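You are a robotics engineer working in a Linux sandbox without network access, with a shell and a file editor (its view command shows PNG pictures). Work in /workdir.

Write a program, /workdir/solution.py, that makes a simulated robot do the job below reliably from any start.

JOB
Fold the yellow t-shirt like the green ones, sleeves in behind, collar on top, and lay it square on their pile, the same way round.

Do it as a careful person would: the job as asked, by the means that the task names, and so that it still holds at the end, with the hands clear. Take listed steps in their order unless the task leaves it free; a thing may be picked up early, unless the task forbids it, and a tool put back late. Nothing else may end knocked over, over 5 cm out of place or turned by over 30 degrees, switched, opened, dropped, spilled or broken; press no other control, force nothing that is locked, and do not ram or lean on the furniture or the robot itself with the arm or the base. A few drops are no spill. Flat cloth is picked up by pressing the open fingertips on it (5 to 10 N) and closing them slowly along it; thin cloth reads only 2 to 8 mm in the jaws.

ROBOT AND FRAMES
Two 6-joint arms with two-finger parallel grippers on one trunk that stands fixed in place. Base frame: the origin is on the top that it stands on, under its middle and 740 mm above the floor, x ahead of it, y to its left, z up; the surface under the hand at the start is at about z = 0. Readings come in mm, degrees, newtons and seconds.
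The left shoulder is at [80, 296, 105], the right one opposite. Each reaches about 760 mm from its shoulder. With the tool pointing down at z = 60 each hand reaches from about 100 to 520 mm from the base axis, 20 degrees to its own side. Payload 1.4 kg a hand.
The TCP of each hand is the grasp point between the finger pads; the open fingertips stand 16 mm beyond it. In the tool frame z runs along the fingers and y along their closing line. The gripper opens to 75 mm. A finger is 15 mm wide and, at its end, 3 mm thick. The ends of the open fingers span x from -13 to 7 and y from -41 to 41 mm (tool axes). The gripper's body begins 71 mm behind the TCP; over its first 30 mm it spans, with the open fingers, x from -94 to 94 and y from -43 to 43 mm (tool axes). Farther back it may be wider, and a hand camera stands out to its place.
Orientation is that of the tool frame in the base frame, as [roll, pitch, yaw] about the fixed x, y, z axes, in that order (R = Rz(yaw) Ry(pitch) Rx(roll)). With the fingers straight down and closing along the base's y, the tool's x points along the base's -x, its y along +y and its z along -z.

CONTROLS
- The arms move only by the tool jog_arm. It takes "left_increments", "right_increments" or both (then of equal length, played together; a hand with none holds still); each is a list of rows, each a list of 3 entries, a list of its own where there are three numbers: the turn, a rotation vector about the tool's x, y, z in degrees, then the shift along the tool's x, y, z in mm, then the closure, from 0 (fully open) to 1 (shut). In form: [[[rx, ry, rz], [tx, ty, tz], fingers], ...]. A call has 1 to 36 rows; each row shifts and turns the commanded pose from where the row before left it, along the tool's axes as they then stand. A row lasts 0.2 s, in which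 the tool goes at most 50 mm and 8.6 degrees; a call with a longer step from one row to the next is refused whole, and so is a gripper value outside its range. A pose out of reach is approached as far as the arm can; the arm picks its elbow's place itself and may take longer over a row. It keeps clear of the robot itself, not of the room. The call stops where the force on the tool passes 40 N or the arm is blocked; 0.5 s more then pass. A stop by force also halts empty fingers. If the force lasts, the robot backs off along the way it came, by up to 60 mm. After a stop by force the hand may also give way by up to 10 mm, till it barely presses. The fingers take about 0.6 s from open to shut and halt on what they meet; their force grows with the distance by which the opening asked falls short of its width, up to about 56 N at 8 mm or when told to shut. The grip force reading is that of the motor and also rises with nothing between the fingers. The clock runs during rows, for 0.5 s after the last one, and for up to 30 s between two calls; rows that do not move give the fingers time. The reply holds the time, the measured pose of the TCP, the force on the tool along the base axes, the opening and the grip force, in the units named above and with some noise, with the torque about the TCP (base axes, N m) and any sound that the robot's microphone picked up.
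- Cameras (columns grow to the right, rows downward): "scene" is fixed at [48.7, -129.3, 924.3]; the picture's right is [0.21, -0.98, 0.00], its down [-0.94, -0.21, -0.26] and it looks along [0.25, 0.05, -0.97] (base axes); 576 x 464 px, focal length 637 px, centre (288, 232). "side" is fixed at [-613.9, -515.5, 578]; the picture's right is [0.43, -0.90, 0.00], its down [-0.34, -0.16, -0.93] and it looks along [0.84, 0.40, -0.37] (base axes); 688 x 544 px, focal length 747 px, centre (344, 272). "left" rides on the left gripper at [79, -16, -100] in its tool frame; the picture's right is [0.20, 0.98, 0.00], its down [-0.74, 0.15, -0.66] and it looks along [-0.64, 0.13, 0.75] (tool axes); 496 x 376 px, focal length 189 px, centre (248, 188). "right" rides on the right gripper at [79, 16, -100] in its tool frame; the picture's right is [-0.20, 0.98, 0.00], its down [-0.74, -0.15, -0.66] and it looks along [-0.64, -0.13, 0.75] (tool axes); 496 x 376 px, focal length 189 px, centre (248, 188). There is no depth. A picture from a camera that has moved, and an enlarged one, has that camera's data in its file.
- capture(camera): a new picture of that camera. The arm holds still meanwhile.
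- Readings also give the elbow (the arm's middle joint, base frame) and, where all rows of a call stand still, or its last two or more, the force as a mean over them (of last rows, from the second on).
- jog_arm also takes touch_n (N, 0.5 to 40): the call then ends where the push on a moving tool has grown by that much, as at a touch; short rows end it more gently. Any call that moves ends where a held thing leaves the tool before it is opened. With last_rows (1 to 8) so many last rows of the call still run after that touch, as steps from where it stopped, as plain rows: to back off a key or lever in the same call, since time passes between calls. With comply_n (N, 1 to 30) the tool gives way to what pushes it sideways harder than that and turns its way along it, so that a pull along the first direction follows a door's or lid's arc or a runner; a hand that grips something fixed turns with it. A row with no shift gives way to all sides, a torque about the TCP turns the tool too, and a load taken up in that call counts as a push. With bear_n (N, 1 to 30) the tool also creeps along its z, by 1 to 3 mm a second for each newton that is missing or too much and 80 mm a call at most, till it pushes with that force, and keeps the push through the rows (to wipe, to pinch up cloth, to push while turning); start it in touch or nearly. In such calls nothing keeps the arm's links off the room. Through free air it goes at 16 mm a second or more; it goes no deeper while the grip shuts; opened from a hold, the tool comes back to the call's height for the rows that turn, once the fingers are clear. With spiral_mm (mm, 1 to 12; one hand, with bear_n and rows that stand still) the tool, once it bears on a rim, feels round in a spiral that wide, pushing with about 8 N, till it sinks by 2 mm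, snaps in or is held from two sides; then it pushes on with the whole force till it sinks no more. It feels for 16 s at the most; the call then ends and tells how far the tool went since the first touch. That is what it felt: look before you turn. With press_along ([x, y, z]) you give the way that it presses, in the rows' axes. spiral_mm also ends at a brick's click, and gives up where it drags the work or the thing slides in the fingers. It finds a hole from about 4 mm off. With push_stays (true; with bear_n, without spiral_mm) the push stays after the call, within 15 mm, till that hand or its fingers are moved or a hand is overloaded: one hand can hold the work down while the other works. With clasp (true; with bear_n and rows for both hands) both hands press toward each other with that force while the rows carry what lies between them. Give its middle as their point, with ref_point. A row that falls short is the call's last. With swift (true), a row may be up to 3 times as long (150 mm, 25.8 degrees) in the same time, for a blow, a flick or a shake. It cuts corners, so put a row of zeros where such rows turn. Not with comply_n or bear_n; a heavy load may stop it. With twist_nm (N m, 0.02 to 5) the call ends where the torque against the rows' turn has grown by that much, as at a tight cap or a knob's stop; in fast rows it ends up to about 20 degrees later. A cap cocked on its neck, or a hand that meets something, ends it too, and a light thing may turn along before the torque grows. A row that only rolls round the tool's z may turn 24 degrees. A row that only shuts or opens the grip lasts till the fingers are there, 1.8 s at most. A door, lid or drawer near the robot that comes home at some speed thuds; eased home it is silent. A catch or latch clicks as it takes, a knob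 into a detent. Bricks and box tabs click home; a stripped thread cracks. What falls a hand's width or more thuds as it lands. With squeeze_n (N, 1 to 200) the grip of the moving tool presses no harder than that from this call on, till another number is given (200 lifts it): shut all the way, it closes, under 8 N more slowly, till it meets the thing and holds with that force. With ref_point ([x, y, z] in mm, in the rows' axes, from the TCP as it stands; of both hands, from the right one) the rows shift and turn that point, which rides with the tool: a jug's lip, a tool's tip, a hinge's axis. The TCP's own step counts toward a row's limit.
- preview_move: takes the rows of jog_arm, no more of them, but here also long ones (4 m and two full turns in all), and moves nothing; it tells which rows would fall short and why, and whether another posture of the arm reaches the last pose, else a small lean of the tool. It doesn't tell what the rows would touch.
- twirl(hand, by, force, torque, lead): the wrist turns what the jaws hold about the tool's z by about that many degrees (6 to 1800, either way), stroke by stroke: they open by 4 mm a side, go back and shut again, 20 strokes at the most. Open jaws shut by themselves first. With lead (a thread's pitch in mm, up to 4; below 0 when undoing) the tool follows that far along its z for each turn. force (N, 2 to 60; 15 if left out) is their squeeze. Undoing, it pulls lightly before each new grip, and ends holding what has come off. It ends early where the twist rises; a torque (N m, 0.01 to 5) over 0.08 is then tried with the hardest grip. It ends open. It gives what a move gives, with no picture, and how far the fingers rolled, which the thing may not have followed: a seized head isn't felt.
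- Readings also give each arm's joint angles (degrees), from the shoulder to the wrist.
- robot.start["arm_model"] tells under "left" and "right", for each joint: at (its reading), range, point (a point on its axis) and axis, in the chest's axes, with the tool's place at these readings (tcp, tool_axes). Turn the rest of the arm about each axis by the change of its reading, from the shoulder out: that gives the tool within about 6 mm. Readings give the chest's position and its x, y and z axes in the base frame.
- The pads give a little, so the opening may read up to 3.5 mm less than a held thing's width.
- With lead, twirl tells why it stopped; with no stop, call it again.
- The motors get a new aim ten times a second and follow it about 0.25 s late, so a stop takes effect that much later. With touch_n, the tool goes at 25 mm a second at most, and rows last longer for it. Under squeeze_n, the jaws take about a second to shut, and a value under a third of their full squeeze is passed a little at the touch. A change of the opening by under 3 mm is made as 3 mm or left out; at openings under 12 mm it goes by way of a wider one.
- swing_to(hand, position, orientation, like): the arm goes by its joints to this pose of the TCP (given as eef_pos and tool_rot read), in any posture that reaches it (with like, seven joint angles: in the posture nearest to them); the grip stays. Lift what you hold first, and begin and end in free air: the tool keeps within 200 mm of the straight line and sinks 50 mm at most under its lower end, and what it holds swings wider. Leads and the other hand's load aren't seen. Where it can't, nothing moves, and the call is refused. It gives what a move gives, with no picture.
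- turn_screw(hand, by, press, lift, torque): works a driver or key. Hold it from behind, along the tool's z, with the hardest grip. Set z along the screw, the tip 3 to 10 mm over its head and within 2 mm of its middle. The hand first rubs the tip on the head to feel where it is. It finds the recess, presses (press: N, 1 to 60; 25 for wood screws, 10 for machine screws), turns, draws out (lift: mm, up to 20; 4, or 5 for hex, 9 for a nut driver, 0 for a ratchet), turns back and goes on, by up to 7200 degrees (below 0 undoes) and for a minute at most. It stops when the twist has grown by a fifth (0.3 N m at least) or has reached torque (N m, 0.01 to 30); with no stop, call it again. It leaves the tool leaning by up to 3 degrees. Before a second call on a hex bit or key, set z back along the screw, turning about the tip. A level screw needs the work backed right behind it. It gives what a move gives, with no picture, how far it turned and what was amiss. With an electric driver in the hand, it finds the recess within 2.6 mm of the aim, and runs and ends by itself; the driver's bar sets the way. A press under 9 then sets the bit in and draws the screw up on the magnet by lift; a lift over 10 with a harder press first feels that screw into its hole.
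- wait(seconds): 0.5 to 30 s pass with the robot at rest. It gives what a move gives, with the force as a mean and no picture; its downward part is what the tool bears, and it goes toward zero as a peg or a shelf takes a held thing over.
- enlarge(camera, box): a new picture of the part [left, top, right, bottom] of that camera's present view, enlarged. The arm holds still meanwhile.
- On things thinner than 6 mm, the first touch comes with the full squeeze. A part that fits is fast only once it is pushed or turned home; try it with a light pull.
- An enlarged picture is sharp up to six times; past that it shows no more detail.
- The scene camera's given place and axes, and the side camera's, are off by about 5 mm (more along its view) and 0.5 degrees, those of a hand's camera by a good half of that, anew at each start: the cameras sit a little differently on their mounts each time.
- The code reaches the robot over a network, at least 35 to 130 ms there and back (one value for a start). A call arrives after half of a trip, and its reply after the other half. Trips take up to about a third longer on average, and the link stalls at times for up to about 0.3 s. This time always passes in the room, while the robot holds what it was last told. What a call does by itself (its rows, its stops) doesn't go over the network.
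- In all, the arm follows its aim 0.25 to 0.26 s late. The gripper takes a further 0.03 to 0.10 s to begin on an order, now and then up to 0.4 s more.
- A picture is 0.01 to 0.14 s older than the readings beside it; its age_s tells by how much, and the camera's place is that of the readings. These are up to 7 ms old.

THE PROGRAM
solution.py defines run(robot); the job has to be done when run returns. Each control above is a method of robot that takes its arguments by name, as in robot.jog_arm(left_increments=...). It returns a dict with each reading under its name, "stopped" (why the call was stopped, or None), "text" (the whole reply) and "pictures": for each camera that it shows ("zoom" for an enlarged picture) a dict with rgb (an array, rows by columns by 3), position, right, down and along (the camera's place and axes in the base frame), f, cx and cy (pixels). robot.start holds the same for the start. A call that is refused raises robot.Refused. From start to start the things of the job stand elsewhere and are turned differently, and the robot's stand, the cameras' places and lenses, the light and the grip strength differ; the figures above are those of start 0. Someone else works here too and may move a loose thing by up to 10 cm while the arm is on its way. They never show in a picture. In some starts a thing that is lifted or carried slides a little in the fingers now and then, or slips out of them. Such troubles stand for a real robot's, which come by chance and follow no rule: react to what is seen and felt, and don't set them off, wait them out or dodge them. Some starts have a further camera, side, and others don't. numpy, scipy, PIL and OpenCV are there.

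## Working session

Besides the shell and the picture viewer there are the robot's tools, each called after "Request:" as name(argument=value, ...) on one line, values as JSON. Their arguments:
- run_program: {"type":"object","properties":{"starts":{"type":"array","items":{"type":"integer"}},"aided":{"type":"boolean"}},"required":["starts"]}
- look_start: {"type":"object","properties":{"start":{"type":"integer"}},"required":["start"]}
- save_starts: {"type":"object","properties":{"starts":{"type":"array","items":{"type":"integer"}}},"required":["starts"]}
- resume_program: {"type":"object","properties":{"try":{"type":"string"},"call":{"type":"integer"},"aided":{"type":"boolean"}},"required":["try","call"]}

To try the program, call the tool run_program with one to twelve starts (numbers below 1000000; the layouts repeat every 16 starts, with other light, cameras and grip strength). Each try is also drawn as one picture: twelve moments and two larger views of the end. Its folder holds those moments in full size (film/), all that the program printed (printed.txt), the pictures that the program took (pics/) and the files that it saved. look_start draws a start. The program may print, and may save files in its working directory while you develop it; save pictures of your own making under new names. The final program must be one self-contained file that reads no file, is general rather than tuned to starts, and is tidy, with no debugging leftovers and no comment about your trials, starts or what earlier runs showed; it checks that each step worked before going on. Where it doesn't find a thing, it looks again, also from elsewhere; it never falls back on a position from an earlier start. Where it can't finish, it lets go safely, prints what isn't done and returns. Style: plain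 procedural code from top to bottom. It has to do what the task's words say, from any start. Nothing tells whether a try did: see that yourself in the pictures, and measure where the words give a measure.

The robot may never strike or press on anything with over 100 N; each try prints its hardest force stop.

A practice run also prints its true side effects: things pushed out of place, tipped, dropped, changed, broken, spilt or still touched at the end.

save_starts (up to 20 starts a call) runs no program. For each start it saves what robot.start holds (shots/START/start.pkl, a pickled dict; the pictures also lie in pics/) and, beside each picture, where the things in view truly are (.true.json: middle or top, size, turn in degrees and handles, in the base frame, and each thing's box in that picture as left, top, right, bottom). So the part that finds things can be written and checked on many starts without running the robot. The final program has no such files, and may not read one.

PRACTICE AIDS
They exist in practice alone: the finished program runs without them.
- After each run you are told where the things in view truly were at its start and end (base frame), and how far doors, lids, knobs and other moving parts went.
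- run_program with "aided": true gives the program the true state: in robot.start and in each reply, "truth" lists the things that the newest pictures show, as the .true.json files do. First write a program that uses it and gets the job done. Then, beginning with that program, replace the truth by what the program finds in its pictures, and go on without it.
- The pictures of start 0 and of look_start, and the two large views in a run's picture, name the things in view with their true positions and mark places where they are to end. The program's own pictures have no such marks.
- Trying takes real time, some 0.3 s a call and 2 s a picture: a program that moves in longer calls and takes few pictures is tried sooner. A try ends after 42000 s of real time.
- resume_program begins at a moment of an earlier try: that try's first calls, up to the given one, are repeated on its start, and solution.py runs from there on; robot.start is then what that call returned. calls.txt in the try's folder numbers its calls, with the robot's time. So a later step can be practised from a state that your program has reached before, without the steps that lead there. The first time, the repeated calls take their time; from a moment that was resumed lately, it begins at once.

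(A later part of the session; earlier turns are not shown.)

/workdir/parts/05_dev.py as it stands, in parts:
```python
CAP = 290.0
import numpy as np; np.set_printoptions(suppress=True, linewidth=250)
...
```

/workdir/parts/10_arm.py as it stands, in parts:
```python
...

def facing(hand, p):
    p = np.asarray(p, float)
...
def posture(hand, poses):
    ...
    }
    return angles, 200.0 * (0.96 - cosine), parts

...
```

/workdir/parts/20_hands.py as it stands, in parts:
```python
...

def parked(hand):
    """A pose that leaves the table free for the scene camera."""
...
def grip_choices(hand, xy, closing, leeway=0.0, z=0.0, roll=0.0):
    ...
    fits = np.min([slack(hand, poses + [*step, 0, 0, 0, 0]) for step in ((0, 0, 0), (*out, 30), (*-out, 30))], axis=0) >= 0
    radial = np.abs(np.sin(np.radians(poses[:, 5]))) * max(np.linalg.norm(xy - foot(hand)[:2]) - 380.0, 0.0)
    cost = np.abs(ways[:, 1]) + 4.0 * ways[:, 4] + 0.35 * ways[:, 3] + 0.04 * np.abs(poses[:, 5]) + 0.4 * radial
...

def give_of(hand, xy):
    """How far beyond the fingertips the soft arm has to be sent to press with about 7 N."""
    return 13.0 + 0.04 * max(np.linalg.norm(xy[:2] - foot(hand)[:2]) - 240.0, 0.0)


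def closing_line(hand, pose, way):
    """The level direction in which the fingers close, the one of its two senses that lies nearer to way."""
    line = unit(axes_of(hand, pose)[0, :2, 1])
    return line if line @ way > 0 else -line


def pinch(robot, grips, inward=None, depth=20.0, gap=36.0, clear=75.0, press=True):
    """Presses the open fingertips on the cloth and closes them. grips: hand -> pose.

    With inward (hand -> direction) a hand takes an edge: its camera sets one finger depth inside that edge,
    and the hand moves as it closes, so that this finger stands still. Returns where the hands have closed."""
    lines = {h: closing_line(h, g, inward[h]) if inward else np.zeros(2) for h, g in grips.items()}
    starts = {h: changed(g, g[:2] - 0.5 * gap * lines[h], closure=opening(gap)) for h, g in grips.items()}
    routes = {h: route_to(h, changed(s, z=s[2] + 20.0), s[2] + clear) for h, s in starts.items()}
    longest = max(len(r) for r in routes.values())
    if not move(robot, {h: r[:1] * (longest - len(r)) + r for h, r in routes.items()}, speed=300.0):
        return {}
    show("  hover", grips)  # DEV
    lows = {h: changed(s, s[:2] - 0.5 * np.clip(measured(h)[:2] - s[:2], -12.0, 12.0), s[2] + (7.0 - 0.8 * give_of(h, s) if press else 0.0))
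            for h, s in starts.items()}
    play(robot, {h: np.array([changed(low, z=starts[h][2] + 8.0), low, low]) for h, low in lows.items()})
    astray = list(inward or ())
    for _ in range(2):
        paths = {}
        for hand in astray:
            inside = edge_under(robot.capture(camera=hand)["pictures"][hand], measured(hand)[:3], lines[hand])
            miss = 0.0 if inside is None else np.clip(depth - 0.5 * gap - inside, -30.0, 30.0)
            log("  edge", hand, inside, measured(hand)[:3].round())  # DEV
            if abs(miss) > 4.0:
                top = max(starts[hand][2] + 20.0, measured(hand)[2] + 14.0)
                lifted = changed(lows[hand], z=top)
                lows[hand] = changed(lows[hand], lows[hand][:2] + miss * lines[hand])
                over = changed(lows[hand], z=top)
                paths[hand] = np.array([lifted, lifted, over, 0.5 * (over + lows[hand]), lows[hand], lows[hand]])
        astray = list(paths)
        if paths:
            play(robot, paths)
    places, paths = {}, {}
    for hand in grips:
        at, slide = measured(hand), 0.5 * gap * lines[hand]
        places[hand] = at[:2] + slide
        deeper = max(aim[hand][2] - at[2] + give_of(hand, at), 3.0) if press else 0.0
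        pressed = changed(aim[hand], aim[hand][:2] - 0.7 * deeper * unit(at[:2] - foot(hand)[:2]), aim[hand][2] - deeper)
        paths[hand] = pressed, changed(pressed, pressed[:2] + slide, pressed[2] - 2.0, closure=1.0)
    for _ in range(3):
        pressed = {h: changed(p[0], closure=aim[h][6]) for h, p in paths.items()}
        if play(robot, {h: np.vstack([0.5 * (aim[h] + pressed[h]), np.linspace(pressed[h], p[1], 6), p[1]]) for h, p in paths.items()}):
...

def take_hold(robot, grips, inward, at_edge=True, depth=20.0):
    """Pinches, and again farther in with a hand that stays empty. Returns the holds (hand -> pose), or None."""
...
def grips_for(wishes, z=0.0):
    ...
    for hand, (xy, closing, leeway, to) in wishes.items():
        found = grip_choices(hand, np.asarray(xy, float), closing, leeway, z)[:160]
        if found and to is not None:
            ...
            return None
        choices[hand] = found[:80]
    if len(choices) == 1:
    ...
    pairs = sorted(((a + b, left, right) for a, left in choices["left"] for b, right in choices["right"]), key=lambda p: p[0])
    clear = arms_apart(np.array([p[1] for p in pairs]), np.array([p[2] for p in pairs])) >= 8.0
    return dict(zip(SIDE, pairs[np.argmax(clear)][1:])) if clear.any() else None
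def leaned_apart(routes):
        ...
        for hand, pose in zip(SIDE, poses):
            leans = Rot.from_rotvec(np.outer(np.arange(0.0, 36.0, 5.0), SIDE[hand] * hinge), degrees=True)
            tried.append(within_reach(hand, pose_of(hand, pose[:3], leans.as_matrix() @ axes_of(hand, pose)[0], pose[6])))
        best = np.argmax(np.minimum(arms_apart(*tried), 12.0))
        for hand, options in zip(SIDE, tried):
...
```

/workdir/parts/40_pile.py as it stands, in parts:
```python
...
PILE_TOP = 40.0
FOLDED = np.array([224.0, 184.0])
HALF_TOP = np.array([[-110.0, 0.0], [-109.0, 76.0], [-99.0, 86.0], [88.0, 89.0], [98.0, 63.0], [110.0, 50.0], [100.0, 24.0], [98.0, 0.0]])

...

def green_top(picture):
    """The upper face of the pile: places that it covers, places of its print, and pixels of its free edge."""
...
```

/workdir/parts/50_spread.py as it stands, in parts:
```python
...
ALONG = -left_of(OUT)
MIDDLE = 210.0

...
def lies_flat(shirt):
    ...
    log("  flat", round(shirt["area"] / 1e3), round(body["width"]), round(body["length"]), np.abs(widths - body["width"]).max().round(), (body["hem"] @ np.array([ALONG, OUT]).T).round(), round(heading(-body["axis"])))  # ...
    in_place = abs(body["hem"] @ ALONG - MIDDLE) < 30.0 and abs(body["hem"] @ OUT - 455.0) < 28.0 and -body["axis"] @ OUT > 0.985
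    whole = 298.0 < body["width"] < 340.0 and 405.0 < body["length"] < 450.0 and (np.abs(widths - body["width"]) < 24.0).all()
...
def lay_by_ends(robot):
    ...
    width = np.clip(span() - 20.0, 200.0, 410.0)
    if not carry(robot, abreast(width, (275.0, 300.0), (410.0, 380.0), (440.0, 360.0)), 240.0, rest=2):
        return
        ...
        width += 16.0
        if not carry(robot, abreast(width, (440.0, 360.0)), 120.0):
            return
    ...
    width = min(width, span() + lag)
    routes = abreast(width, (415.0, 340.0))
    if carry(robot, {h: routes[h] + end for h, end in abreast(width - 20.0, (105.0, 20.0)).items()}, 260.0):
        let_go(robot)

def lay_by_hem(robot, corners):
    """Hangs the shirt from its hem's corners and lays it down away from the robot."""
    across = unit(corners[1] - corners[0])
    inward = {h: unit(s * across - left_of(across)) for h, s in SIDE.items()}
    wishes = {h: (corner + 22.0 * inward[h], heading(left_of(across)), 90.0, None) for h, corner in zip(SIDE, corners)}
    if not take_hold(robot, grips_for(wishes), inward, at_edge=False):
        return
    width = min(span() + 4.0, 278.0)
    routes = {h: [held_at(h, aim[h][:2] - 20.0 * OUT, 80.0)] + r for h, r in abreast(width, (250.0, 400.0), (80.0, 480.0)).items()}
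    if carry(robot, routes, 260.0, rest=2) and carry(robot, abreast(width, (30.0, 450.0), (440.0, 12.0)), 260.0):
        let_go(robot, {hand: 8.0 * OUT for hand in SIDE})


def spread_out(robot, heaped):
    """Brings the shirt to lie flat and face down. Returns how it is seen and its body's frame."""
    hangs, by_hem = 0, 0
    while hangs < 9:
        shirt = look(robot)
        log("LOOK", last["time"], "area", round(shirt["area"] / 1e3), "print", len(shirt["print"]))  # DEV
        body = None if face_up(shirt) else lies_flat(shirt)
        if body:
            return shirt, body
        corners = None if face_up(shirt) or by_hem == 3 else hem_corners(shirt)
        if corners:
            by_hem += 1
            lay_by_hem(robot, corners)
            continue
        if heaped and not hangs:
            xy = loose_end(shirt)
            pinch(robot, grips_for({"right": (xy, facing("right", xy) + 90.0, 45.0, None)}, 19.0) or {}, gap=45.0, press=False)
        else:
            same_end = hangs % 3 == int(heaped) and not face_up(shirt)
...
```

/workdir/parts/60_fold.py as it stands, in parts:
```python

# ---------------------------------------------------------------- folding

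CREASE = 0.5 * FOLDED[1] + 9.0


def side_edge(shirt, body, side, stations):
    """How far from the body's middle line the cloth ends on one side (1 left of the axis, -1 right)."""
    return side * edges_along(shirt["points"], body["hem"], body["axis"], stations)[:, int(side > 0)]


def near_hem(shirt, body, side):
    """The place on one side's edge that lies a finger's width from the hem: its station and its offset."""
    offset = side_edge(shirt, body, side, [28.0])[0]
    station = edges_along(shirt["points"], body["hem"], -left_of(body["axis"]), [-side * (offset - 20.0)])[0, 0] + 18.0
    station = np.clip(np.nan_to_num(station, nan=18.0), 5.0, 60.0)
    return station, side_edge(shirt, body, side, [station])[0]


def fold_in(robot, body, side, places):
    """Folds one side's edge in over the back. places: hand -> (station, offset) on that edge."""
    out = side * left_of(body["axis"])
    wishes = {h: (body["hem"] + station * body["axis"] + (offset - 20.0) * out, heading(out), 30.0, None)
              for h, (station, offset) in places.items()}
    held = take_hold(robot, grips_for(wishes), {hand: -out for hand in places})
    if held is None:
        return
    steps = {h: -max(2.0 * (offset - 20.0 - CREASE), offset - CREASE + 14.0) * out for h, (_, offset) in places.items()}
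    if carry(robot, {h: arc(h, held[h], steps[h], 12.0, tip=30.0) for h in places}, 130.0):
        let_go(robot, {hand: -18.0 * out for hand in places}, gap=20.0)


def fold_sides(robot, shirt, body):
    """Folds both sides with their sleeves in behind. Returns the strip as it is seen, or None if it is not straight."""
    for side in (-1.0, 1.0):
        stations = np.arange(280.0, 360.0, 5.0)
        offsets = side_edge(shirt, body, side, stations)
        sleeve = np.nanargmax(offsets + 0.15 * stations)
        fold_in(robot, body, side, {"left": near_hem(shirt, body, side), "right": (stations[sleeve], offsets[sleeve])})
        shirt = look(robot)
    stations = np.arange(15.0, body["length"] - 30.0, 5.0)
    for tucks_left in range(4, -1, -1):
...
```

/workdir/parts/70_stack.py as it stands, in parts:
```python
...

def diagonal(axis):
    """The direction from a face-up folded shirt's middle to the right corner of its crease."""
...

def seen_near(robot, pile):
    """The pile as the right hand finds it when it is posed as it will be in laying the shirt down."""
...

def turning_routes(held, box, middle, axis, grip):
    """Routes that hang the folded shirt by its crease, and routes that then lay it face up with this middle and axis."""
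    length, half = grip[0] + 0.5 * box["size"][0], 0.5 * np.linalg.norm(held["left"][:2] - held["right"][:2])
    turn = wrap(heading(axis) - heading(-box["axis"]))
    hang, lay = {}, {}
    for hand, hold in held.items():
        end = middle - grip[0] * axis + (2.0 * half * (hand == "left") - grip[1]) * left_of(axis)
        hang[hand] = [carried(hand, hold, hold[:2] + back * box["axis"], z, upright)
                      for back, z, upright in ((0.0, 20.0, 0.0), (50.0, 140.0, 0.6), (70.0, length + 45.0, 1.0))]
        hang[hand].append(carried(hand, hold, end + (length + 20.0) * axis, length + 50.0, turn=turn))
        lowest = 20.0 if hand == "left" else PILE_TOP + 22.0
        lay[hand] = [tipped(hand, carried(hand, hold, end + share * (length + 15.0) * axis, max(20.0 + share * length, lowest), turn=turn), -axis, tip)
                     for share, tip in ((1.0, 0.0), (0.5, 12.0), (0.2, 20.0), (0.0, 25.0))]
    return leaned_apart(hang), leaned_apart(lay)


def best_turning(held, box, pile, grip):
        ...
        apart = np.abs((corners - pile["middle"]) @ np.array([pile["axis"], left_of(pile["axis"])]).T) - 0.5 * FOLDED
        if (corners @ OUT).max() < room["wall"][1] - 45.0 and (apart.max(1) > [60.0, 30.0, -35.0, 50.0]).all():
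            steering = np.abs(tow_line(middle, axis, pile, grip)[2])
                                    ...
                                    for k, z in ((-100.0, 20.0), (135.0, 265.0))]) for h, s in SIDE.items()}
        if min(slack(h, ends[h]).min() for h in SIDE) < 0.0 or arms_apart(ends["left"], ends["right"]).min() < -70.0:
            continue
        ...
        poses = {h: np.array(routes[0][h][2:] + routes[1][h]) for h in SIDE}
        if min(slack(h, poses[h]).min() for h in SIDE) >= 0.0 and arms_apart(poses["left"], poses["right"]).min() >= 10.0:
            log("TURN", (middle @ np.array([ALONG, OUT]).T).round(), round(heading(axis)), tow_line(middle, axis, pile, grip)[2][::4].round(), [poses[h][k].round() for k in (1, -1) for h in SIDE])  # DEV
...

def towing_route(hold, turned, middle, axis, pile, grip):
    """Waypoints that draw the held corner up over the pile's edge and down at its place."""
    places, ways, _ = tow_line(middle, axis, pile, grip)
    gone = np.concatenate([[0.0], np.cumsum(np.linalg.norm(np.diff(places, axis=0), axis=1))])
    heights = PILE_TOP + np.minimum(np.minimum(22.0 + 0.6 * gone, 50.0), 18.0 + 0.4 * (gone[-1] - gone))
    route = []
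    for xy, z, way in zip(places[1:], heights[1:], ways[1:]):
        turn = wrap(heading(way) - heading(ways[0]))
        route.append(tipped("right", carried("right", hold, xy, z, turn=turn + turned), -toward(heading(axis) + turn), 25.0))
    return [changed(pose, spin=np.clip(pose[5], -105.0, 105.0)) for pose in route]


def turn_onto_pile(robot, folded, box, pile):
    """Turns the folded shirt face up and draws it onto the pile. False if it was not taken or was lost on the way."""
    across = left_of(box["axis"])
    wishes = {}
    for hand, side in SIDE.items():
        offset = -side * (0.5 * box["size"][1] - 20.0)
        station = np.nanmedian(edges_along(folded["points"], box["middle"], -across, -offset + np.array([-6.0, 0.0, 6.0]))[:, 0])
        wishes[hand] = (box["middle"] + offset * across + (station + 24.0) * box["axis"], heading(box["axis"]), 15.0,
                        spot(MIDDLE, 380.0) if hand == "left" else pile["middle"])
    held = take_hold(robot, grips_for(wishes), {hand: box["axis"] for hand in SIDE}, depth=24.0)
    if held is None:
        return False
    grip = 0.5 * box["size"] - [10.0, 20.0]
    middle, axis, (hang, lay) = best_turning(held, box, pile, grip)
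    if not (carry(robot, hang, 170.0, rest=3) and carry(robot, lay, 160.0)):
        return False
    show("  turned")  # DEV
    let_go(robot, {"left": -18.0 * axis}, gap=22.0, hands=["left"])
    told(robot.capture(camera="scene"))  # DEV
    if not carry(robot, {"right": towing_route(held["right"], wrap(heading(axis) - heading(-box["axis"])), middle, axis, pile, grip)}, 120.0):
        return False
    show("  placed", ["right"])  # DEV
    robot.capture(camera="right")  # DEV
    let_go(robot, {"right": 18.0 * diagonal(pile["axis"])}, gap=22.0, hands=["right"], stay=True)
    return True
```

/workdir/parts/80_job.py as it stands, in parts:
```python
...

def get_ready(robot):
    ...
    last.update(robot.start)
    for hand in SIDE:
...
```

```bash
cd /workdir && cp -r parts parts_017 && python - <<'E'
import re
def sub(path, old, new, count=1):
    s=open(path).read(); assert old in s, (path, old[:60]); open(path,'w').write(s.replace(old,new,count))
def subdef(path, name, new):
    s=open(path).read(); m=re.search(r'^def '+name+r'\(.*?(?=^def |^[A-Z_]+ = |^# ---|\Z)', s, re.S|re.M); assert m, name
    tail='\n\n' if m.end()<len(s) else ''
    open(path,'w').write(s[:m.start()]+(new.strip('\n')+'\n'+tail if new else '')+s[m.end():])
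open('ed.py','w').write('''import re
def sub(path, old, new, count=1):
    s=open(path).read(); assert old in s, (path, old[:60]); open(path,'w').write(s.replace(old,new,count))
def subdef(path, name, new):
    s=open(path).read(); m=re.search(r'^def '+name+r'\\(.*?(?=^def |^[A-Z_]+ = |^# ---|\\Z)', s, re.S|re.M); assert m, name
    tail='\\n\\n' if m.end()<len(s) else ''
    open(path,'w').write(s[:m.start()]+(new.strip('\\n')+'\\n'+tail if new else '')+s[m.end():])
A,H,S,P,SP,F,ST,J=['parts/'+n+'.py' for n in '10_arm 20_hands 30_sight 40_pile 50_spread 60_fold 70_stack 80_job'.split()]
''')
from ed import *
sub(A,'return angles, 200.0 * (0.96 - cosine), parts','return angles, 200.0 * (np.interp(poses[:, 2], [60.0, 160.0], [0.80, 0.95]) - cosine), parts')
sub(A,'def facing(hand, p):','''def reach(hand, p):
    return np.linalg.norm(p[:2] - foot(hand)[:2])


def facing(hand, p):''')
sub(H,'max(np.linalg.norm(xy - foot(hand)[:2]) - 380.0, 0.0)','max(reach(hand, xy) - 380.0, 0.0)')
subdef(H,'give_of','''
def give_of(hand, xy):
    """How far beyond the fingertips the soft arm has to be sent to press with about 7 N."""
    return 13.0 + 0.04 * max(reach(hand, xy) - 240.0, 0.0)


def droop_of(hand, xy):
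    """How much lower than they read the fingertips of a far stretched arm may stand."""
    return 0.12 * max(reach(hand, xy) - 430.0, 0.0)
''')
subdef(H,'pinch','''
def pinch(robot, grips, inward=None, depth=20.0, gap=36.0, clear=75.0, press=True):
    """Presses the open fingertips on the cloth and closes them. grips: hand -> pose.

    With inward (hand -> direction) a hand takes an edge: its camera sets one finger about depth inside that edge,
    and the hand moves as it closes, so that this finger stands still.
    Returns the holds: for each hand its pose and how far inside the edge it has closed."""
    lines = {h: closing_line(h, g, inward[h]) if inward else np.zeros(2) for h, g in grips.items()}
    starts = {h: changed(g, g[:2] - 0.5 * gap * lines[h], closure=opening(gap)) for h, g in grips.items()}
    hovers = {h: changed(s, z=s[2] + 20.0 + droop_of(h, s)) for h, s in starts.items()}
    routes = {h: route_to(h, hover, starts[h][2] + clear) for h, hover in hovers.items()}
    longest = max(len(r) for r in routes.values())
    if not move(robot, {h: r[:1] * (longest - len(r)) + r for h, r in routes.items()}, speed=300.0):
        return {}
    show("  hover", grips)  # DEV
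    lows = {h: changed(s, s[:2] - 0.5 * np.clip(measured(h)[:2] - s[:2], -12.0, 12.0),
                       s[2] + (7.0 - 0.8 * give_of(h, s) + 0.5 * droop_of(h, s) if press else 0.0)) for h, s in starts.items()}
    play(robot, {h: np.array([0.5 * (hovers[h] + low), low, low]) for h, low in lows.items()})
    depths, astray = dict.fromkeys(grips, depth), list(inward or ())
    for moves_left in (2, 1, 0):
        paths = {}
        for hand in astray:
            inside = edge_under(robot.capture(camera=hand)["pictures"][hand], measured(hand)[:3], lines[hand])
            depths[hand] = depth if inside is None else inside + 0.5 * gap
            log("  edge", hand, inside, measured(hand)[:3].round())  # DEV
            if abs(depth - depths[hand]) > 7.0 and moves_left:
                top = max(hovers[hand][2], measured(hand)[2] + 16.0)
                lifted = changed(lows[hand], z=top)
                lows[hand] = changed(lows[hand], lows[hand][:2] + np.clip(depth - depths[hand], -25.0, 25.0) * lines[hand])
                over = changed(lows[hand], z=top)
                paths[hand] = np.array([lifted, lifted, over, 0.5 * (over + lows[hand]), lows[hand], lows[hand]])
        astray = list(paths)
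        if paths:
            play(robot, paths)
    held, paths = {}, {}
    for hand, grip in grips.items():
        at, slide = measured(hand), 0.5 * gap * lines[hand]
        held[hand] = changed(grip, at[:2] + slide, at[2], closure=1.0), np.clip(depths[hand], depth - 10.0, depth + 10.0)
        deeper = max(aim[hand][2] - at[2] + give_of(hand, at), 3.0) if press else 0.0
        pressed = changed(aim[hand], aim[hand][:2] - 0.7 * deeper * unit(at[:2] - foot(hand)[:2]), aim[hand][2] - deeper)
        paths[hand] = pressed, changed(pressed, pressed[:2] + slide, pressed[2] - 2.0, closure=1.0)
    for _ in range(3):
        pressed = {h: changed(p[0], closure=aim[h][6]) for h, p in paths.items()}
        if play(robot, {h: np.vstack([0.5 * (aim[h] + pressed[h]), np.linspace(pressed[h], p[1], 6), p[1]]) for h, p in paths.items()}):
            break
    show("  pinch", grips)  # DEV
    return held
''')
subdef(H,'take_hold','''
def take_hold(robot, grips, inward, at_edge=True, depth=20.0, gap=36.0):
    """Pinches, and again farther in with a hand that stays empty. Returns the holds, or None."""
    if grips is None:
        log("NO GRIP")  # DEV
        return None
    held = {}
    for extra in (0.0, 8.0):
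        empty = {h: changed(g, g[:2] + extra * inward[h]) for h, g in grips.items() if not holds(h)}
        if extra:
            move(robot, {h: [changed(aim[h], z=grips[h][2] + 50.0, closure=opening(30.0))] for h in empty})
        held.update(pinch(robot, empty, {h: inward[h] for h in empty} if at_edge else None, depth + extra, gap + extra, 50.0 if extra else 75.0))
        if all(holds(hand) for hand in grips):
            return held
    let_go(robot)
    return None
''')
sub(H,'found = grip_choices(hand, np.asarray(xy, float), closing, leeway, z)[:160]','found = grip_choices(hand, np.asarray(xy, float), closing, leeway, z)[:200]')
sub(H,'choices[hand] = found[:80]','choices[hand] = found[:100]')
sub(H,'np.array([p[2] for p in pairs])) >= 8.0','np.array([p[2] for p in pairs])) >= ELBOW_ROOM')
sub(H,'np.arange(0.0, 36.0, 5.0), SIDE[hand] * hinge)','np.arange(0.0, 41.0, 5.0), SIDE[hand] * hinge)')
sub(H,'np.minimum(arms_apart(*tried), 12.0)','np.minimum(arms_apart(*tried), ELBOW_ROOM)')
sub(H,'def parked(hand):','ELBOW_ROOM = 36.0\n\n\ndef parked(hand):')
subdef(H,'arc','''
def arc(hand, hold, step, end, rise=0.42, tip=0.0):
    """Waypoints that carry a held edge over by a step; the hand ends higher by end and leaned that way by tip."""
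    lift = 0.5 * give_of(hand, hold)
    route = [changed(hold, z=hold[2] + lift)]
    for s in np.linspace(0.0, 1.0, 7)[1:]:
        z = hold[2] + lift + (end - lift) * s + rise * np.linalg.norm(step) * np.sin(np.pi * s)
        route.append(tipped(hand, carried(hand, hold, hold[:2] + (0.5 - 0.5 * np.cos(np.pi * s)) * step, z, s), step, tip * s))
    return route
''')

# spreading
sub(SP,'MIDDLE = 210.0','MIDDLE, HEM = 213.0, 430.0')
sub(SP,'abs(body["hem"] @ OUT - 455.0) < 28.0','abs(body["hem"] @ OUT - HEM) < 28.0')
sub(SP,'routes = abreast(width, (415.0, 340.0))','routes = abreast(width, (395.0, 340.0))')
sub(SP,'(275.0, 300.0), (410.0, 380.0), (440.0, 360.0))','(275.0, 300.0), (400.0, 380.0), (420.0, 360.0))')
sub(SP,'abreast(width, (440.0, 360.0)), 120.0','abreast(width, (420.0, 360.0)), 120.0')
sub(SP,'abreast(width - 20.0, (105.0, 20.0))','abreast(width - 20.0, (115.0, 22.0))')
subdef(SP,'lay_by_hem','''
def lay_by_hem(robot, corners):
    """Hangs the shirt from its hem's corners and lays it down away from the robot."""
    across = unit(corners[1] - corners[0])
    inward = {h: unit(s * across - left_of(across)) for h, s in SIDE.items()}
    wishes = {h: (corner + 22.0 * inward[h], heading(left_of(across)), 90.0, None) for h, corner in zip(SIDE, corners)}
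    held = take_hold(robot, grips_for(wishes), inward, at_edge=False)
    if held is None:
        return
    width = min(span() + 4.0, 278.0)
    routes = {h: [held_at(h, aim[h][:2] - 20.0 * OUT, 80.0)] + r for h, r in abreast(width, (250.0, 400.0), (75.0, 480.0)).items()}
    if not carry(robot, routes, 260.0, rest=2):
        return
    routes = abreast(width, (HEM - 420.0, 450.0), (HEM - 36.0, 48.0), (HEM - 16.0, 12.0))
    for hand, route in routes.items():
        hold = held[hand][0]
        for pose in route[1:]:
            pose[2] += hold[2] + max(droop_of(hand, pose) - droop_of(hand, hold), 0.0)
    if carry(robot, routes, 260.0):
        let_go(robot, {hand: 8.0 * OUT for hand in SIDE})


def take_loose_end(robot, shirt):
    """Pinches the loose end on top of the heap, lightly at first and deeper each time that it stays empty."""
    xy = loose_end(shirt)
    for z in (18.0, 12.0, 6.0):
        pinch(robot, grips_for({"right": (xy, facing("right", xy) + 90.0, 45.0, None)}, z) or {}, gap=45.0, clear=60.0, press=False)
        if holds("right"):
            return
        let_go(robot, gap=40.0, hands=["right"], stay=True)
''')
sub(SP,'''            xy = loose_end(shirt)
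            pinch(robot, grips_for({"right": (xy, facing("right", xy) + 90.0, 45.0, None)}, 19.0) or {}, gap=45.0, press=False)
''','''            take_loose_end(robot, shirt)
''')
sub(SP,'corners = None if face_up(shirt) or by_hem == 3 else hem_corners(shirt)','corners = None if by_hem == 3 or by_hem and face_up(shirt) else hem_corners(shirt)')

# folding
open(F,'w').write('''

# ---------------------------------------------------------------- folding
# The sides are folded in farther at the hem, where they lie over each other; so the lower half stays hidden behind the upper.

def crease_at(stations):
    """How far from the body's middle line the sides are folded."""
    return np.interp(stations, [0.0, 385.0], [68.0, 95.0])


def side_edge(shirt, body, side, stations):
    """How far from the body's middle line the cloth ends on one side (1 left of the axis, -1 right)."""
    return side * edges_along(shirt["points"], body["hem"], body["axis"], stations)[:, int(side > 0)]


def hem_edge(shirt, body, offsets):
    """The station at which the cloth begins, at offsets to the left of the body's middle line."""
    return np.nanmedian(edges_along(shirt["points"], body["hem"], -left_of(body["axis"]), -np.asarray(offsets))[:, 0])


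def near_hem(shirt, body, side):
    """The place on one side's edge that lies a finger's width from the hem: its station and its offset."""
    offset = side_edge(shirt, body, side, [28.0])[0]
    station = np.clip(np.nan_to_num(hem_edge(shirt, body, [side * (offset - 20.0)])) + 18.0, 5.0, 60.0)
    return station, side_edge(shirt, body, side, [station])[0]


def on_sleeve(shirt, body, side):
    """The place on one sleeve's edge by which it takes the shoulder along: its station and its offset."""
    stations = np.arange(280.0, 345.0, 5.0)
    offsets = side_edge(shirt, body, side, stations)
    places = body["hem"] + np.outer(stations, body["axis"]) + np.outer(side * (offsets - 10.0), left_of(body["axis"]))
    near_mast = np.maximum(118.0 - np.linalg.norm(places, axis=1), 0.0)
    best = np.nanargmax(offsets + 0.6 * stations - 5.0 * near_mast)
    return stations[best], offsets[best]


def fold_in(robot, body, side, places, stay=False):
    """Folds one side's edge in over the back. places: hand -> (station, offset) on that edge."""
    out = side * left_of(body["axis"])
    wishes = {h: (body["hem"] + station * body["axis"] + (offset - 20.0) * out, heading(out), 30.0, None)
              for h, (station, offset) in places.items()}
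    held = take_hold(robot, grips_for(wishes), {hand: -out for hand in places})
    if held is None:
        return
    routes = {}
    for hand, (station, offset) in places.items():
        hold, depth = held[hand]
        beyond = offset - crease_at(station)
        routes[hand] = arc(hand, hold, -max(2.0 * (beyond - depth), beyond + 14.0) * out, 10.0 if station < 200.0 else 14.0, tip=30.0)
    if carry(robot, routes, 140.0):
        let_go(robot, {hand: -18.0 * out for hand in places}, gap=20.0, hands=list(places), stay=stay)


def fold_sides(robot, shirt, body):
    """Folds both sides with their sleeves in behind. Returns the strip as it is seen, or None if it is not straight."""
    fold_in(robot, body, -1.0, {"left": near_hem(shirt, body, -1.0), "right": on_sleeve(shirt, body, -1.0)})
    shirt = look(robot)
    if room["variant"] % 2:  # DEV
        fold_in(robot, body, 1.0, {"left": near_hem(shirt, body, 1.0), "right": on_sleeve(shirt, body, 1.0)})  # DEV
    else:  # DEV
        fold_in(robot, body, 1.0, {"right": near_hem(shirt, body, 1.0)}, stay=True)
        fold_in(robot, body, 1.0, {"right": on_sleeve(shirt, body, 1.0)})
    stations = np.arange(15.0, body["length"] - 30.0, 5.0)
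    for tucks_left in range(2, -1, -1):
        shirt = look(robot)
        offsets = np.nan_to_num([side_edge(shirt, body, side, stations) for side in (-1.0, 1.0)])
        log("STRIP", last["time"], offsets[:, ::8].round().astype(int).tolist(), offsets.max(1).round())  # DEV
        excess = offsets - np.interp(stations, [0.0, 200.0], [92.0, 108.0])
        if excess.max() <= 0.0 or not tucks_left:
            break
        which, k = np.unravel_index(np.argmax(excess), excess.shape)
        fold_in(robot, body, 2.0 * which - 1.0, {"left" if stations[k] < 200.0 else "right": (stations[k], offsets[which, k])})
    return shirt if excess.max() < 6.0 and np.median(offsets.sum(0)[stations > 220.0]) > FOLDED[1] - 24.0 else None


def fold_hem_up(robot, strip, body):
    """Folds the strip's lower part up over its back. Returns how the folded shirt is seen and its box, or None."""
    axis, across = body["axis"], left_of(body["axis"])
    middle = np.nanmedian(edges_along(strip["points"], body["hem"], axis, np.arange(20.0, 61.0, 10.0)).mean(1))
    offset = middle + np.clip(middle, -8.0, 8.0)
    start = hem_edge(strip, body, offset + np.array([-8.0, 0.0, 8.0]))
    crease = np.percentile((strip["points"] - body["hem"]) @ axis, 99.5) - FOLDED[0] - 14.0
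    xy = body["hem"] + (start + 30.0) * axis + offset * across
    log("HALF", last["time"], round(middle), round(start), round(crease))  # DEV
    held = take_hold(robot, grips_for({"left": (xy, heading(axis), 0.0, xy + 300.0 * axis)}), {"left": axis}, depth=30.0, gap=48.0)
    if held is None:
        return None
    hold, depth = held["left"]
    if not carry(robot, {"left": arc("left", hold, 2.0 * (crease - start - depth) * axis, 30.0, tip=20.0)}, 170.0):
        return None
    show("  half", ["left"])  # DEV
    let_go(robot, {"left": 18.0 * axis}, gap=24.0)
    folded = look(robot)
    return folded, box_of(folded, axis)
''')
sub(P,'FOLDED = np.array([224.0, 184.0])','FOLDED = np.array([228.0, 186.0])')
subdef(P,'green_top','''
def green_mask(colours, shown):
    """Where the green cloth is, and where there is light enough to tell."""
    light = colours.sum(-1)
    r, g, b = np.moveaxis(np.log(colours + 4.0), -1, 0)
    lit = shown & (light > 0.3 * np.percentile(light[shown], 70))
    return (g - r > np.percentile((g - r)[lit], 20.0) + 0.25) & (g - b > 0.04), lit


def green_top(picture):
    """The upper face of the pile: places that it covers, places of its print, and pixels of its free edge."""
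    colours, shown = sample(picture, GRID, PILE_TOP)
    if (shown & on_table(GRID)).sum() < 5000:
        return None
    greenish, lit = green_mask(colours, shown & on_table(GRID))
    green, light = largest_patch(lit & greenish), colours.sum(-1)
    if green.sum() * CELL ** 2 < 5000.0:
        return None
    blue = lit & (colours[..., 2] > 1.16 * colours[..., 1]) & ndimage.binary_dilation(green, iterations=8)
    top = largest_patch(green & (light > 0.72 * np.median(light[green])) | ndimage.binary_dilation(blue, iterations=2))
    hidden = ~shown | ndimage.binary_opening(~lit & ~greenish, iterations=3)
    free = top & ~ndimage.binary_erosion(top) & ~ndimage.binary_dilation(hidden, iterations=4)
    if blue.sum() < 30 or free.sum() < 60:
        return None
    return GRID[top], GRID[blue], project(picture, np.column_stack([GRID[free], np.full(free.sum(), PILE_TOP)]))[0][::2]


def pile_corner(picture, tips, axis):
    """Where the right corner of the pile's crease lies, as the fingertips will find it; None if it doesn't show."""
    steps = np.arange(-140.0, 140.0, CELL)
    colours, shown = sample(picture, tips[:2] + steps[:, None, None] * axis + steps[None, :, None] * left_of(axis), PILE_TOP - 4.0)
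    greenish, lit = green_mask(colours, shown)
    green = largest_patch(greenish & lit)
    columns = np.flatnonzero(green.any(0))
    if len(columns) < 25:
        return None
    return tips[:2] + np.median(steps[np.argmax(green[:, columns[10:40]], axis=0)]) * axis + steps[columns[0]] * left_of(axis)
''')
E
python - <<'E'
from L import *
piles={1:(397,-492,66),2:(500,-366,33),5:(460,-335,18),6:(525,-378,79),7:(406,-432,61),9:(502,-387,7),10:(470,-387,64),11:(469,-441,58)}
for k,(x,y,h) in piles.items():
    p=load(sorted(glob.glob(f'runs/017_start{k}/pics/*_right.png'))[-2])
    tips=np.array(json.loads(re.search(r'placed \S+ r (\[.*?\])',open(f'runs/017_start{k}/log.txt').read()).group(1)),float)
    a=toward(h); F=np.array([a,left_of(a)]); c=pile_corner(p,tips[:3],a)
    print(k,'tips in pile frame (reading)',(F@(tips[:2]-[x,y])).round(),'corner',None if c is None else ((F@(c-[x,y])).round(),(F@(tips[:2]-c)).round()))
for r in (520,545,570,590,610):
    print(r,[ (within_reach('right',[60+r,-300,z,0,0,0,0])[0,3]) for z in (0,50,100,200,350)])
E
```

```text
1 tips in pile frame (reading) [-71. -93.] corner (array([-109.,  -87.]), array([38., -6.]))
2 tips in pile frame (reading) [-90. -82.] corner (array([-104.,  -88.]), array([14.,  6.]))
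5 tips in pile frame (reading) [-60. -70.] corner (array([-108.,  -88.]), array([48., 18.]))
6 tips in pile frame (reading) [ -76. -100.] corner (array([-118.,  -96.]), array([42., -4.]))
7 tips in pile frame (reading) [-71. -88.] corner (array([-115.,  -84.]), array([44., -4.]))
9 tips in pile frame (reading) [-18. -73.] corner (array([-90., -99.]), array([72., 26.]))
10 tips in pile frame (reading) [-83. -88.] corner (array([-111.,  -82.]), array([28., -6.]))
11 tips in pile frame (reading) [ -75. -102.] corner (array([-111.,  -90.]), array([ 36., -12.]))
520 [np.float64(18.0), np.float64(21.0), np.float64(27.0), np.float64(36.0), np.float64(60.0)]
545 [np.float64(24.0), np.float64(27.0), np.float64(30.0), np.float64(39.0), np.float64(63.0)]
570 [np.float64(30.0), np.float64(33.0), np.float64(36.0), np.float64(45.0), np.float64(69.0)]
590 [np.float64(33.0), np.float64(36.0), np.float64(39.0), np.float64(48.0), np.float64(72.0)]
610 [np.float64(39.0), np.float64(42.0), np.float64(42.0), np.float64(51.0), np.float64(75.0)]
```

```bash
cd /workdir && python - <<'E'
from ed import *
subdef(ST,'diagonal','')
subdef(ST,'seen_near','')
subdef(ST,'view_of','''
def view_of(xy):
    """The pose from which the right hand's camera sees all round a place from above."""
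    steps = np.arange(-200.0, 201.0, 50.0)
    ranges = (xy[0] + steps, xy[1] + steps, (170.0, 230.0, 290.0), np.arange(-15.0, 50.0, 15.0), np.arange(-30.0, 31.0, 15.0),
              np.arange(-90.0, 91.0, 45.0), (opening(14.0),))
    poses = np.stack(np.meshgrid(*ranges, indexing="ij"), -1).reshape(-1, 7)
    axes, lens = axes_of("right", poses), room["right lens"]
    rim = np.array([[*(xy + 170.0 * toward(a)), PILE_TOP] for a in np.arange(0.0, 360.0, 30.0)])
    pixels, depth = project(lens, (rim - poses[:, None, :3]) @ axes)
    column, row = np.abs(pixels[..., 0] - lens["cx"]), pixels[..., 1] - lens["cy"]
    seen = (depth > 50.0) & (column < lens["cx"] - 25.0) & (row > 15.0 - lens["cy"]) & (row < np.minimum(0.9 * column - 25.0, 70.0))
    sight = poses[:, :3] + axes @ lens["position"] - [*xy, PILE_TOP]
    cost = 25.0 * (~seen).sum(1) + np.degrees(np.arccos(sight[:, 2] / np.linalg.norm(sight, axis=1)))
    cost += np.linalg.norm(sight, axis=1) / 20.0 + 0.04 * np.abs(poses[:, 5]) + 0.1 * np.abs(poses[:, 4])
    poses = poses[np.argsort(cost)[:6000]]
    return poses[np.argmax(slack("right", poses) >= 4.0)]
''')
subdef(ST,'turning_routes','''
def turning_routes(held, box, middle, axis, grip):
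    """Routes that hang the folded shirt by its crease, and routes that then lay it face up with this middle and axis."""
    length, apart = grip[0] + 0.5 * box["size"][0], np.linalg.norm(held["left"][:2] - held["right"][:2])
    turn = wrap(heading(axis) - heading(-box["axis"]))
    hang, lay = {}, {}
    for hand, hold in held.items():
        end = middle - grip[0] * axis + (apart * (hand == "left") - grip[1]) * left_of(axis)
        hang[hand] = [carried(hand, hold, hold[:2] + back * box["axis"], z, upright)
                      for back, z, upright in ((0.0, 22.0, 0.0), (50.0, 140.0, 0.6), (70.0, length + 40.0, 1.0))]
        hang[hand].append(carried(hand, hold, end + (length + 15.0) * axis, length + 45.0, turn=turn))
        lowest = 26.0 if hand == "left" else 36.0
        lay[hand] = [tipped(hand, carried(hand, hold, end + share * (length + 10.0) * axis, lowest + share * (length + 20.0 - lowest), turn=turn), -axis, tip)
                     for share, tip in ((1.0, 0.0), (0.5, 10.0), (0.2, 16.0), (0.0, 20.0))]
    return leaned_apart(hang), leaned_apart(lay)
''')
sub(ST,'(apart.max(1) > [60.0, 30.0, -35.0, 50.0]).all()','(apart.max(1) > [60.0, 30.0, 0.0, 50.0]).all()')
sub(ST,'arms_apart(ends["left"], ends["right"]).min() < -70.0','arms_apart(ends["left"], ends["right"]).min() < -60.0')
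sub(ST,'arms_apart(poses["left"], poses["right"]).min() >= 10.0','arms_apart(poses["left"], poses["right"]).min() >= ELBOW_ROOM - 6.0')
subdef(ST,'towing_route','''
def towing_route(hold, turned, middle, axis, pile, grip):
    """Waypoints that draw the held corner up over the pile's edge and down at its place."""
    places, ways, _ = tow_line(middle, axis, pile, grip)
    gone = np.concatenate([[0.0], np.cumsum(np.linalg.norm(np.diff(places, axis=0), axis=1))])
    heights = PILE_TOP + np.minimum(np.minimum(5.0 + 1.2 * gone, 52.0), 14.0 + 0.35 * (gone[-1] - gone))
    route = []
    for xy, z, way, share in zip(places[1:], heights[1:], ways[1:], gone[1:] / gone[-1]):
        turn = wrap(heading(way) - heading(ways[0]))
        route.append(tipped("right", carried("right", hold, xy, z, turn=turn + turned + 30.0 * share), way, 25.0))
    return np.array([changed(pose, spin=np.clip(pose[5], -105.0, 105.0)) for pose in route])


def tow(robot, route, pile, grip):
    """Draws the shirt along a route; its end is set right by where the hand's camera finds the pile's corner."""
    frame = np.array([pile["axis"], left_of(pile["axis"])])
    to_go = np.linalg.norm(route[:, :2] - route[-1, :2], axis=1)
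    pause = np.argmax(to_go < 75.0) + 1
    parts = [route[:pause], route[pause:]]
    if not carry(robot, {"right": parts[0]}, 120.0):
        return False
    for least in (0.0, 7.0):
        corner = pile_corner(robot.capture(camera="right")["pictures"]["right"], measured("right")[:3], pile["axis"])
        if corner is not None:
            pile = {**pile, "middle": corner + PILE_CORNER @ frame}
        miss = pile["middle"] - grip @ frame - measured("right")[:2]
        log("  tow", corner is not None, pile["middle"].round(), (frame @ miss).round(), measured("right")[:3].round())  # DEV
        if np.linalg.norm(miss) > least and not carry(robot, {"right": [changed(route[-1], aim["right"][:2] + miss)]}, 90.0):
            return False
        if not least and corner is None:
            break
    return True
''')
sub(ST,'''    parts = [route[:pause], route[pause:]]
    if not carry(robot, {"right": parts[0]}, 120.0):''','''    if not carry(robot, {"right": route[:pause]}, 120.0):''')
sub(ST,'''        if not least and corner is None:
            break
''','')
sub(P,'HALF_TOP =','PILE_CORNER = np.array([112.0, 88.0])\nHALF_TOP =')
subdef(ST,'turn_onto_pile','''
def turn_onto_pile(robot, folded, box, pile):
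    """Turns the folded shirt face up and draws it onto the pile. False if it was not taken or was lost on the way."""
    across = left_of(box["axis"])
    frame = {"hem": box["middle"], "axis": box["axis"]}
    wishes, offsets = {}, {}
    for hand, side in SIDE.items():
        edge = side_edge(folded, frame, -side, 30.0 - 0.5 * box["size"][:1])[0]
        offsets[hand] = -side * (edge - 17.0)
        station = hem_edge(folded, frame, offsets[hand] + np.array([-6.0, 0.0, 6.0]))
        log("  crease", hand, round(station), round(edge))  # DEV
        wishes[hand] = (box["middle"] + offsets[hand] * across + (station + 26.0) * box["axis"], heading(box["axis"]), 15.0,
                        spot(MIDDLE, 380.0) if hand == "left" else pile["middle"])
    held = take_hold(robot, grips_for(wishes), {hand: box["axis"] for hand in SIDE}, depth=26.0, gap=42.0)
    if held is None:
        return False
    held = {hand: hold for hand, (hold, _) in held.items()}
    grip = np.array([0.5 * box["size"][0] - 8.0, offsets["right"]])
    middle, axis, (hang, lay) = best_turning(held, box, pile, grip)
    if not carry(robot, hang, 200.0, rest=1):
        return False
    robot.capture(camera="right")  # DEV
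    if not carry(robot, lay, 170.0):
        return False
    show("  turned")  # DEV
    let_go(robot, {"left": -16.0 * axis}, gap=24.0, hands=["left"])
    told(robot.capture(camera="scene"))  # DEV
    if not tow(robot, towing_route(held["right"], wrap(heading(axis) - heading(-box["axis"])), middle, axis, pile, grip), pile, grip):
        return False
    show("  placed", ["right"])  # DEV
    robot.capture(camera="right")  # DEV
    let_go(robot, {"right": -16.0 * unit(grip[0] * pile["axis"] + grip[1] * left_of(pile["axis"]))}, gap=24.0, hands=["right"], stay=True)
    return True
''')
sub(J,'turn_onto_pile(robot, *folded, seen_near(robot, pile))','turn_onto_pile(robot, *folded, pile)')
sub(J,'    get_ready(robot)\n','    get_ready(robot)\n    room["variant"] = variant(robot)  # DEV\n')
sub(J,'        robot.enlarge(camera="right", box=[0, 0, 496, 300])\n','')
s=open('parts/05_dev.py').read().replace('CAP = 290.0','CAP = 215.0')+'''

def variant(robot):
    xy = [(449,-400),(397,-492),(500,-366),(450,-426),(472,-367),(474,-321),(525,-378),(406,-432),(475,-325),(524,-372),(470,-387),(469,-441),(493,-341),(450,-528),(449,-374),(479,-364)]
    g = [t for t in robot.start.get("truth", []) if "green" in t["name"]]
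    if not g: return 0
    c = max((t.get("centre") or t.get("middle") for t in g), key=lambda c: c[2])
    k = int(np.argmin(np.linalg.norm(np.array(xy) - c[:2], axis=1)))
    log("variant", k)
    return k
'''
open('parts/05_dev.py','w').write(s)
s=open('t.py').read()
s=s.replace("((0,92),(0,-92),(420,-92),(420,92))","((0,70),(0,-70),(420,-98),(420,98))")
s=s.replace("p=poly_pic(s,g['corners_of'](b['hem']+b['axis']*308,b['axis']))","p=poly_pic(s,[b['hem']+b['axis']*v+g['left_of'](b['axis'])*u for v,u in ((192,83),(192,-83),(420,-98),(420,98))])")
open('t.py','w').write(s)
E
cat shots/0/pics/*scene*true.json | head -c 900; echo; sh b.sh; python t.py '' 2 2>&1 | cut -c1-200
```

```text
{"time_s": 0.0, "things": [{"name": "yellow stamped t-shirt", "centre": [228.0, -173.0, 30.0], "corners": [[133.0, -224.0, 2.0], [241.0, -271.0, 35.0], [327.0, -157.0, 50.0], [161.0, -63.0, 19.0]], "top_z": 78.0, "own_corners": [[195.0, -189.0, 2.0], [161.0, -141.0, 2.0], [174.0, -181.0, 23.0], [252.0, -148.0, 2.0]], "lies_open": 0.21, "neck": [207.0, -104.0, 2.0], "box": [259, 201, 416, 349]}, {"name": "folded green t-shirt", "centre": [449.0, -400.0, 31.0], "size": [189.0, 229.0, 21.0], "yaw": -61.0, "tilt": 0, "foot_top_z": [21.0, 42.0], "box": [449, 108, 576, 244]}, {"name": "folded green t-shirt", "centre": [455.0, -392.0, 10.0], "size": [189.0, 229.0, 21.0], "yaw": -63.0, "tilt": 0, "foot_top_z": [-2.0, 22.0], "box": [444, 120, 479, 207]}]}
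== 2 T 131.8 cpu 3.1
variant 2
LOOK 2.6 area 30 print 0
  hem 197 nan [219. 188. 136.] 57
  hover 4.8 r [167,-173,38,0,0,15] e[0,0,0] gap 45.0
  pinch 8.2 r [167,-173,16,0,0,15] e[0,0,0] gap 2
  hover 16.6 l [363,154,20,0,0,-29] e[0,0,0] gap 36.0
  pinch 20.0 l [359,156,3,0,0,-29] e[0,0,19] gap 2
LOOK 30.8 area 109 print 0
  hem 297 9.0 [307. 314. 317.] 44
  hover 34.4 l [340,240,20,0,0,33] e[0,0,0] gap 36.0 r [526,50,38,35,-4,6] e[0,0,0] gap 36.0
  pinch 37.8 l [335,241,3,0,0,33] e[0,0,17] gap 2 r [516,42,3,35,-4,6] e[0,0,29] gap 2
LOOK 49.4 area 132 print 0
  flat 132 316 419 13.0 [215. 447.] 43
  hover 52.6 l [354,274,20,10,11,-49] e[0,0,0] gap 36.0 r [99,51,20,0,0,8] e[0,0,0] gap 36.0
  edge left None [354. 274.   3.]
  edge right None [99. 51.  3.]
  pinch 56.0 l [362,261,3,10,11,-49] e[0,0,17] gap 2 r [116,41,3,0,0,8] e[0,0,20] gap 2
  hover 66.0 r [499,104,40,40,-1,1] e[0,0,0] gap 36.0
  edge right None [499. 104.   3.]
  pinch 69.4 r [477,108,3,40,-1,1] e[0,0,29] gap 2
  hover 75.4 r [278,-129,20,0,0,-1] e[0,0,0] gap 36.0
  edge right None [ 278. -129.    3.]
  pinch 78.8 r [262,-119,3,0,0,-1] e[0,0,16] gap 2
STRIP 84.2 [[71, 74, 75, 78, 81, 85, 86, 89, 91, 94], [72, 73, 76, 79, 82, 84, 87, 90, 93, 96]] [95. 96.]
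HALF 84.2 0 2 176
  hover 87.2 l [460,163,20,0,0,25] e[0,0,0] gap 48.0
  edge left None [460. 163.   3.]
  pinch 90.6 l [437,149,3,0,0,25] e[0,0,22] gap 2
  half 94.0 l [231,-49,33,-6,19,-18] e[0,0,0] gap 2
BOX 98.6 [242. -40.] -137 [228. 184.] 0.99 5
PILE 101.6 [ 413. -270.  290.   45.  -15.   90.    1.] [ 502.1 -366.4   33.     0.2   -0.2    1.3] 1.02 0.8
  crease left -114 85
  crease right -113 85
  hover 104.8 l [275,84,20,25,1,-2] e[0,0,0] gap 42.00000000000001 r [367,-16,20,0,25,90] e[0,0,0] gap 42.00000000000001
  edge left None [275.  84.   3.]
  edge right None [367. -16.   3.]
  pinch 108.2 l [256,73,3,25,1,-2] e[0,0,18] gap 2 r [348,-34,3,0,25,90] e[0,0,22] gap 2
TURN [510. 350.] 38 [-0. -2. -3. -4. -6.] [array([670.,  25., 265.,  72.,  -5.,  28.,   1.]), array([753., -82., 265.,  84.,   9.,  70.,   1.]), array([ 484., -118.,   26.,   36.,   17.,    
  turned 115.4 l [484,-118,26,36,17,8] e[0,0,0] gap 2 r [566,-226,36,19,31,67] e[0,0,0] gap 2
  tow False [ 502. -366.] [-62. -34.] [ 484. -419.   79.]
  tow False [ 502. -366.] [-0. -0.] [ 450. -481.   54.]
  placed 124.6 r [450,-481,54,6,25,2] e[0,0,0] gap 2
BOX 128.8 [ 494. -361.] 34 [205. 170.] 0.99 7
FINAL [-4.  9.] 1
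```

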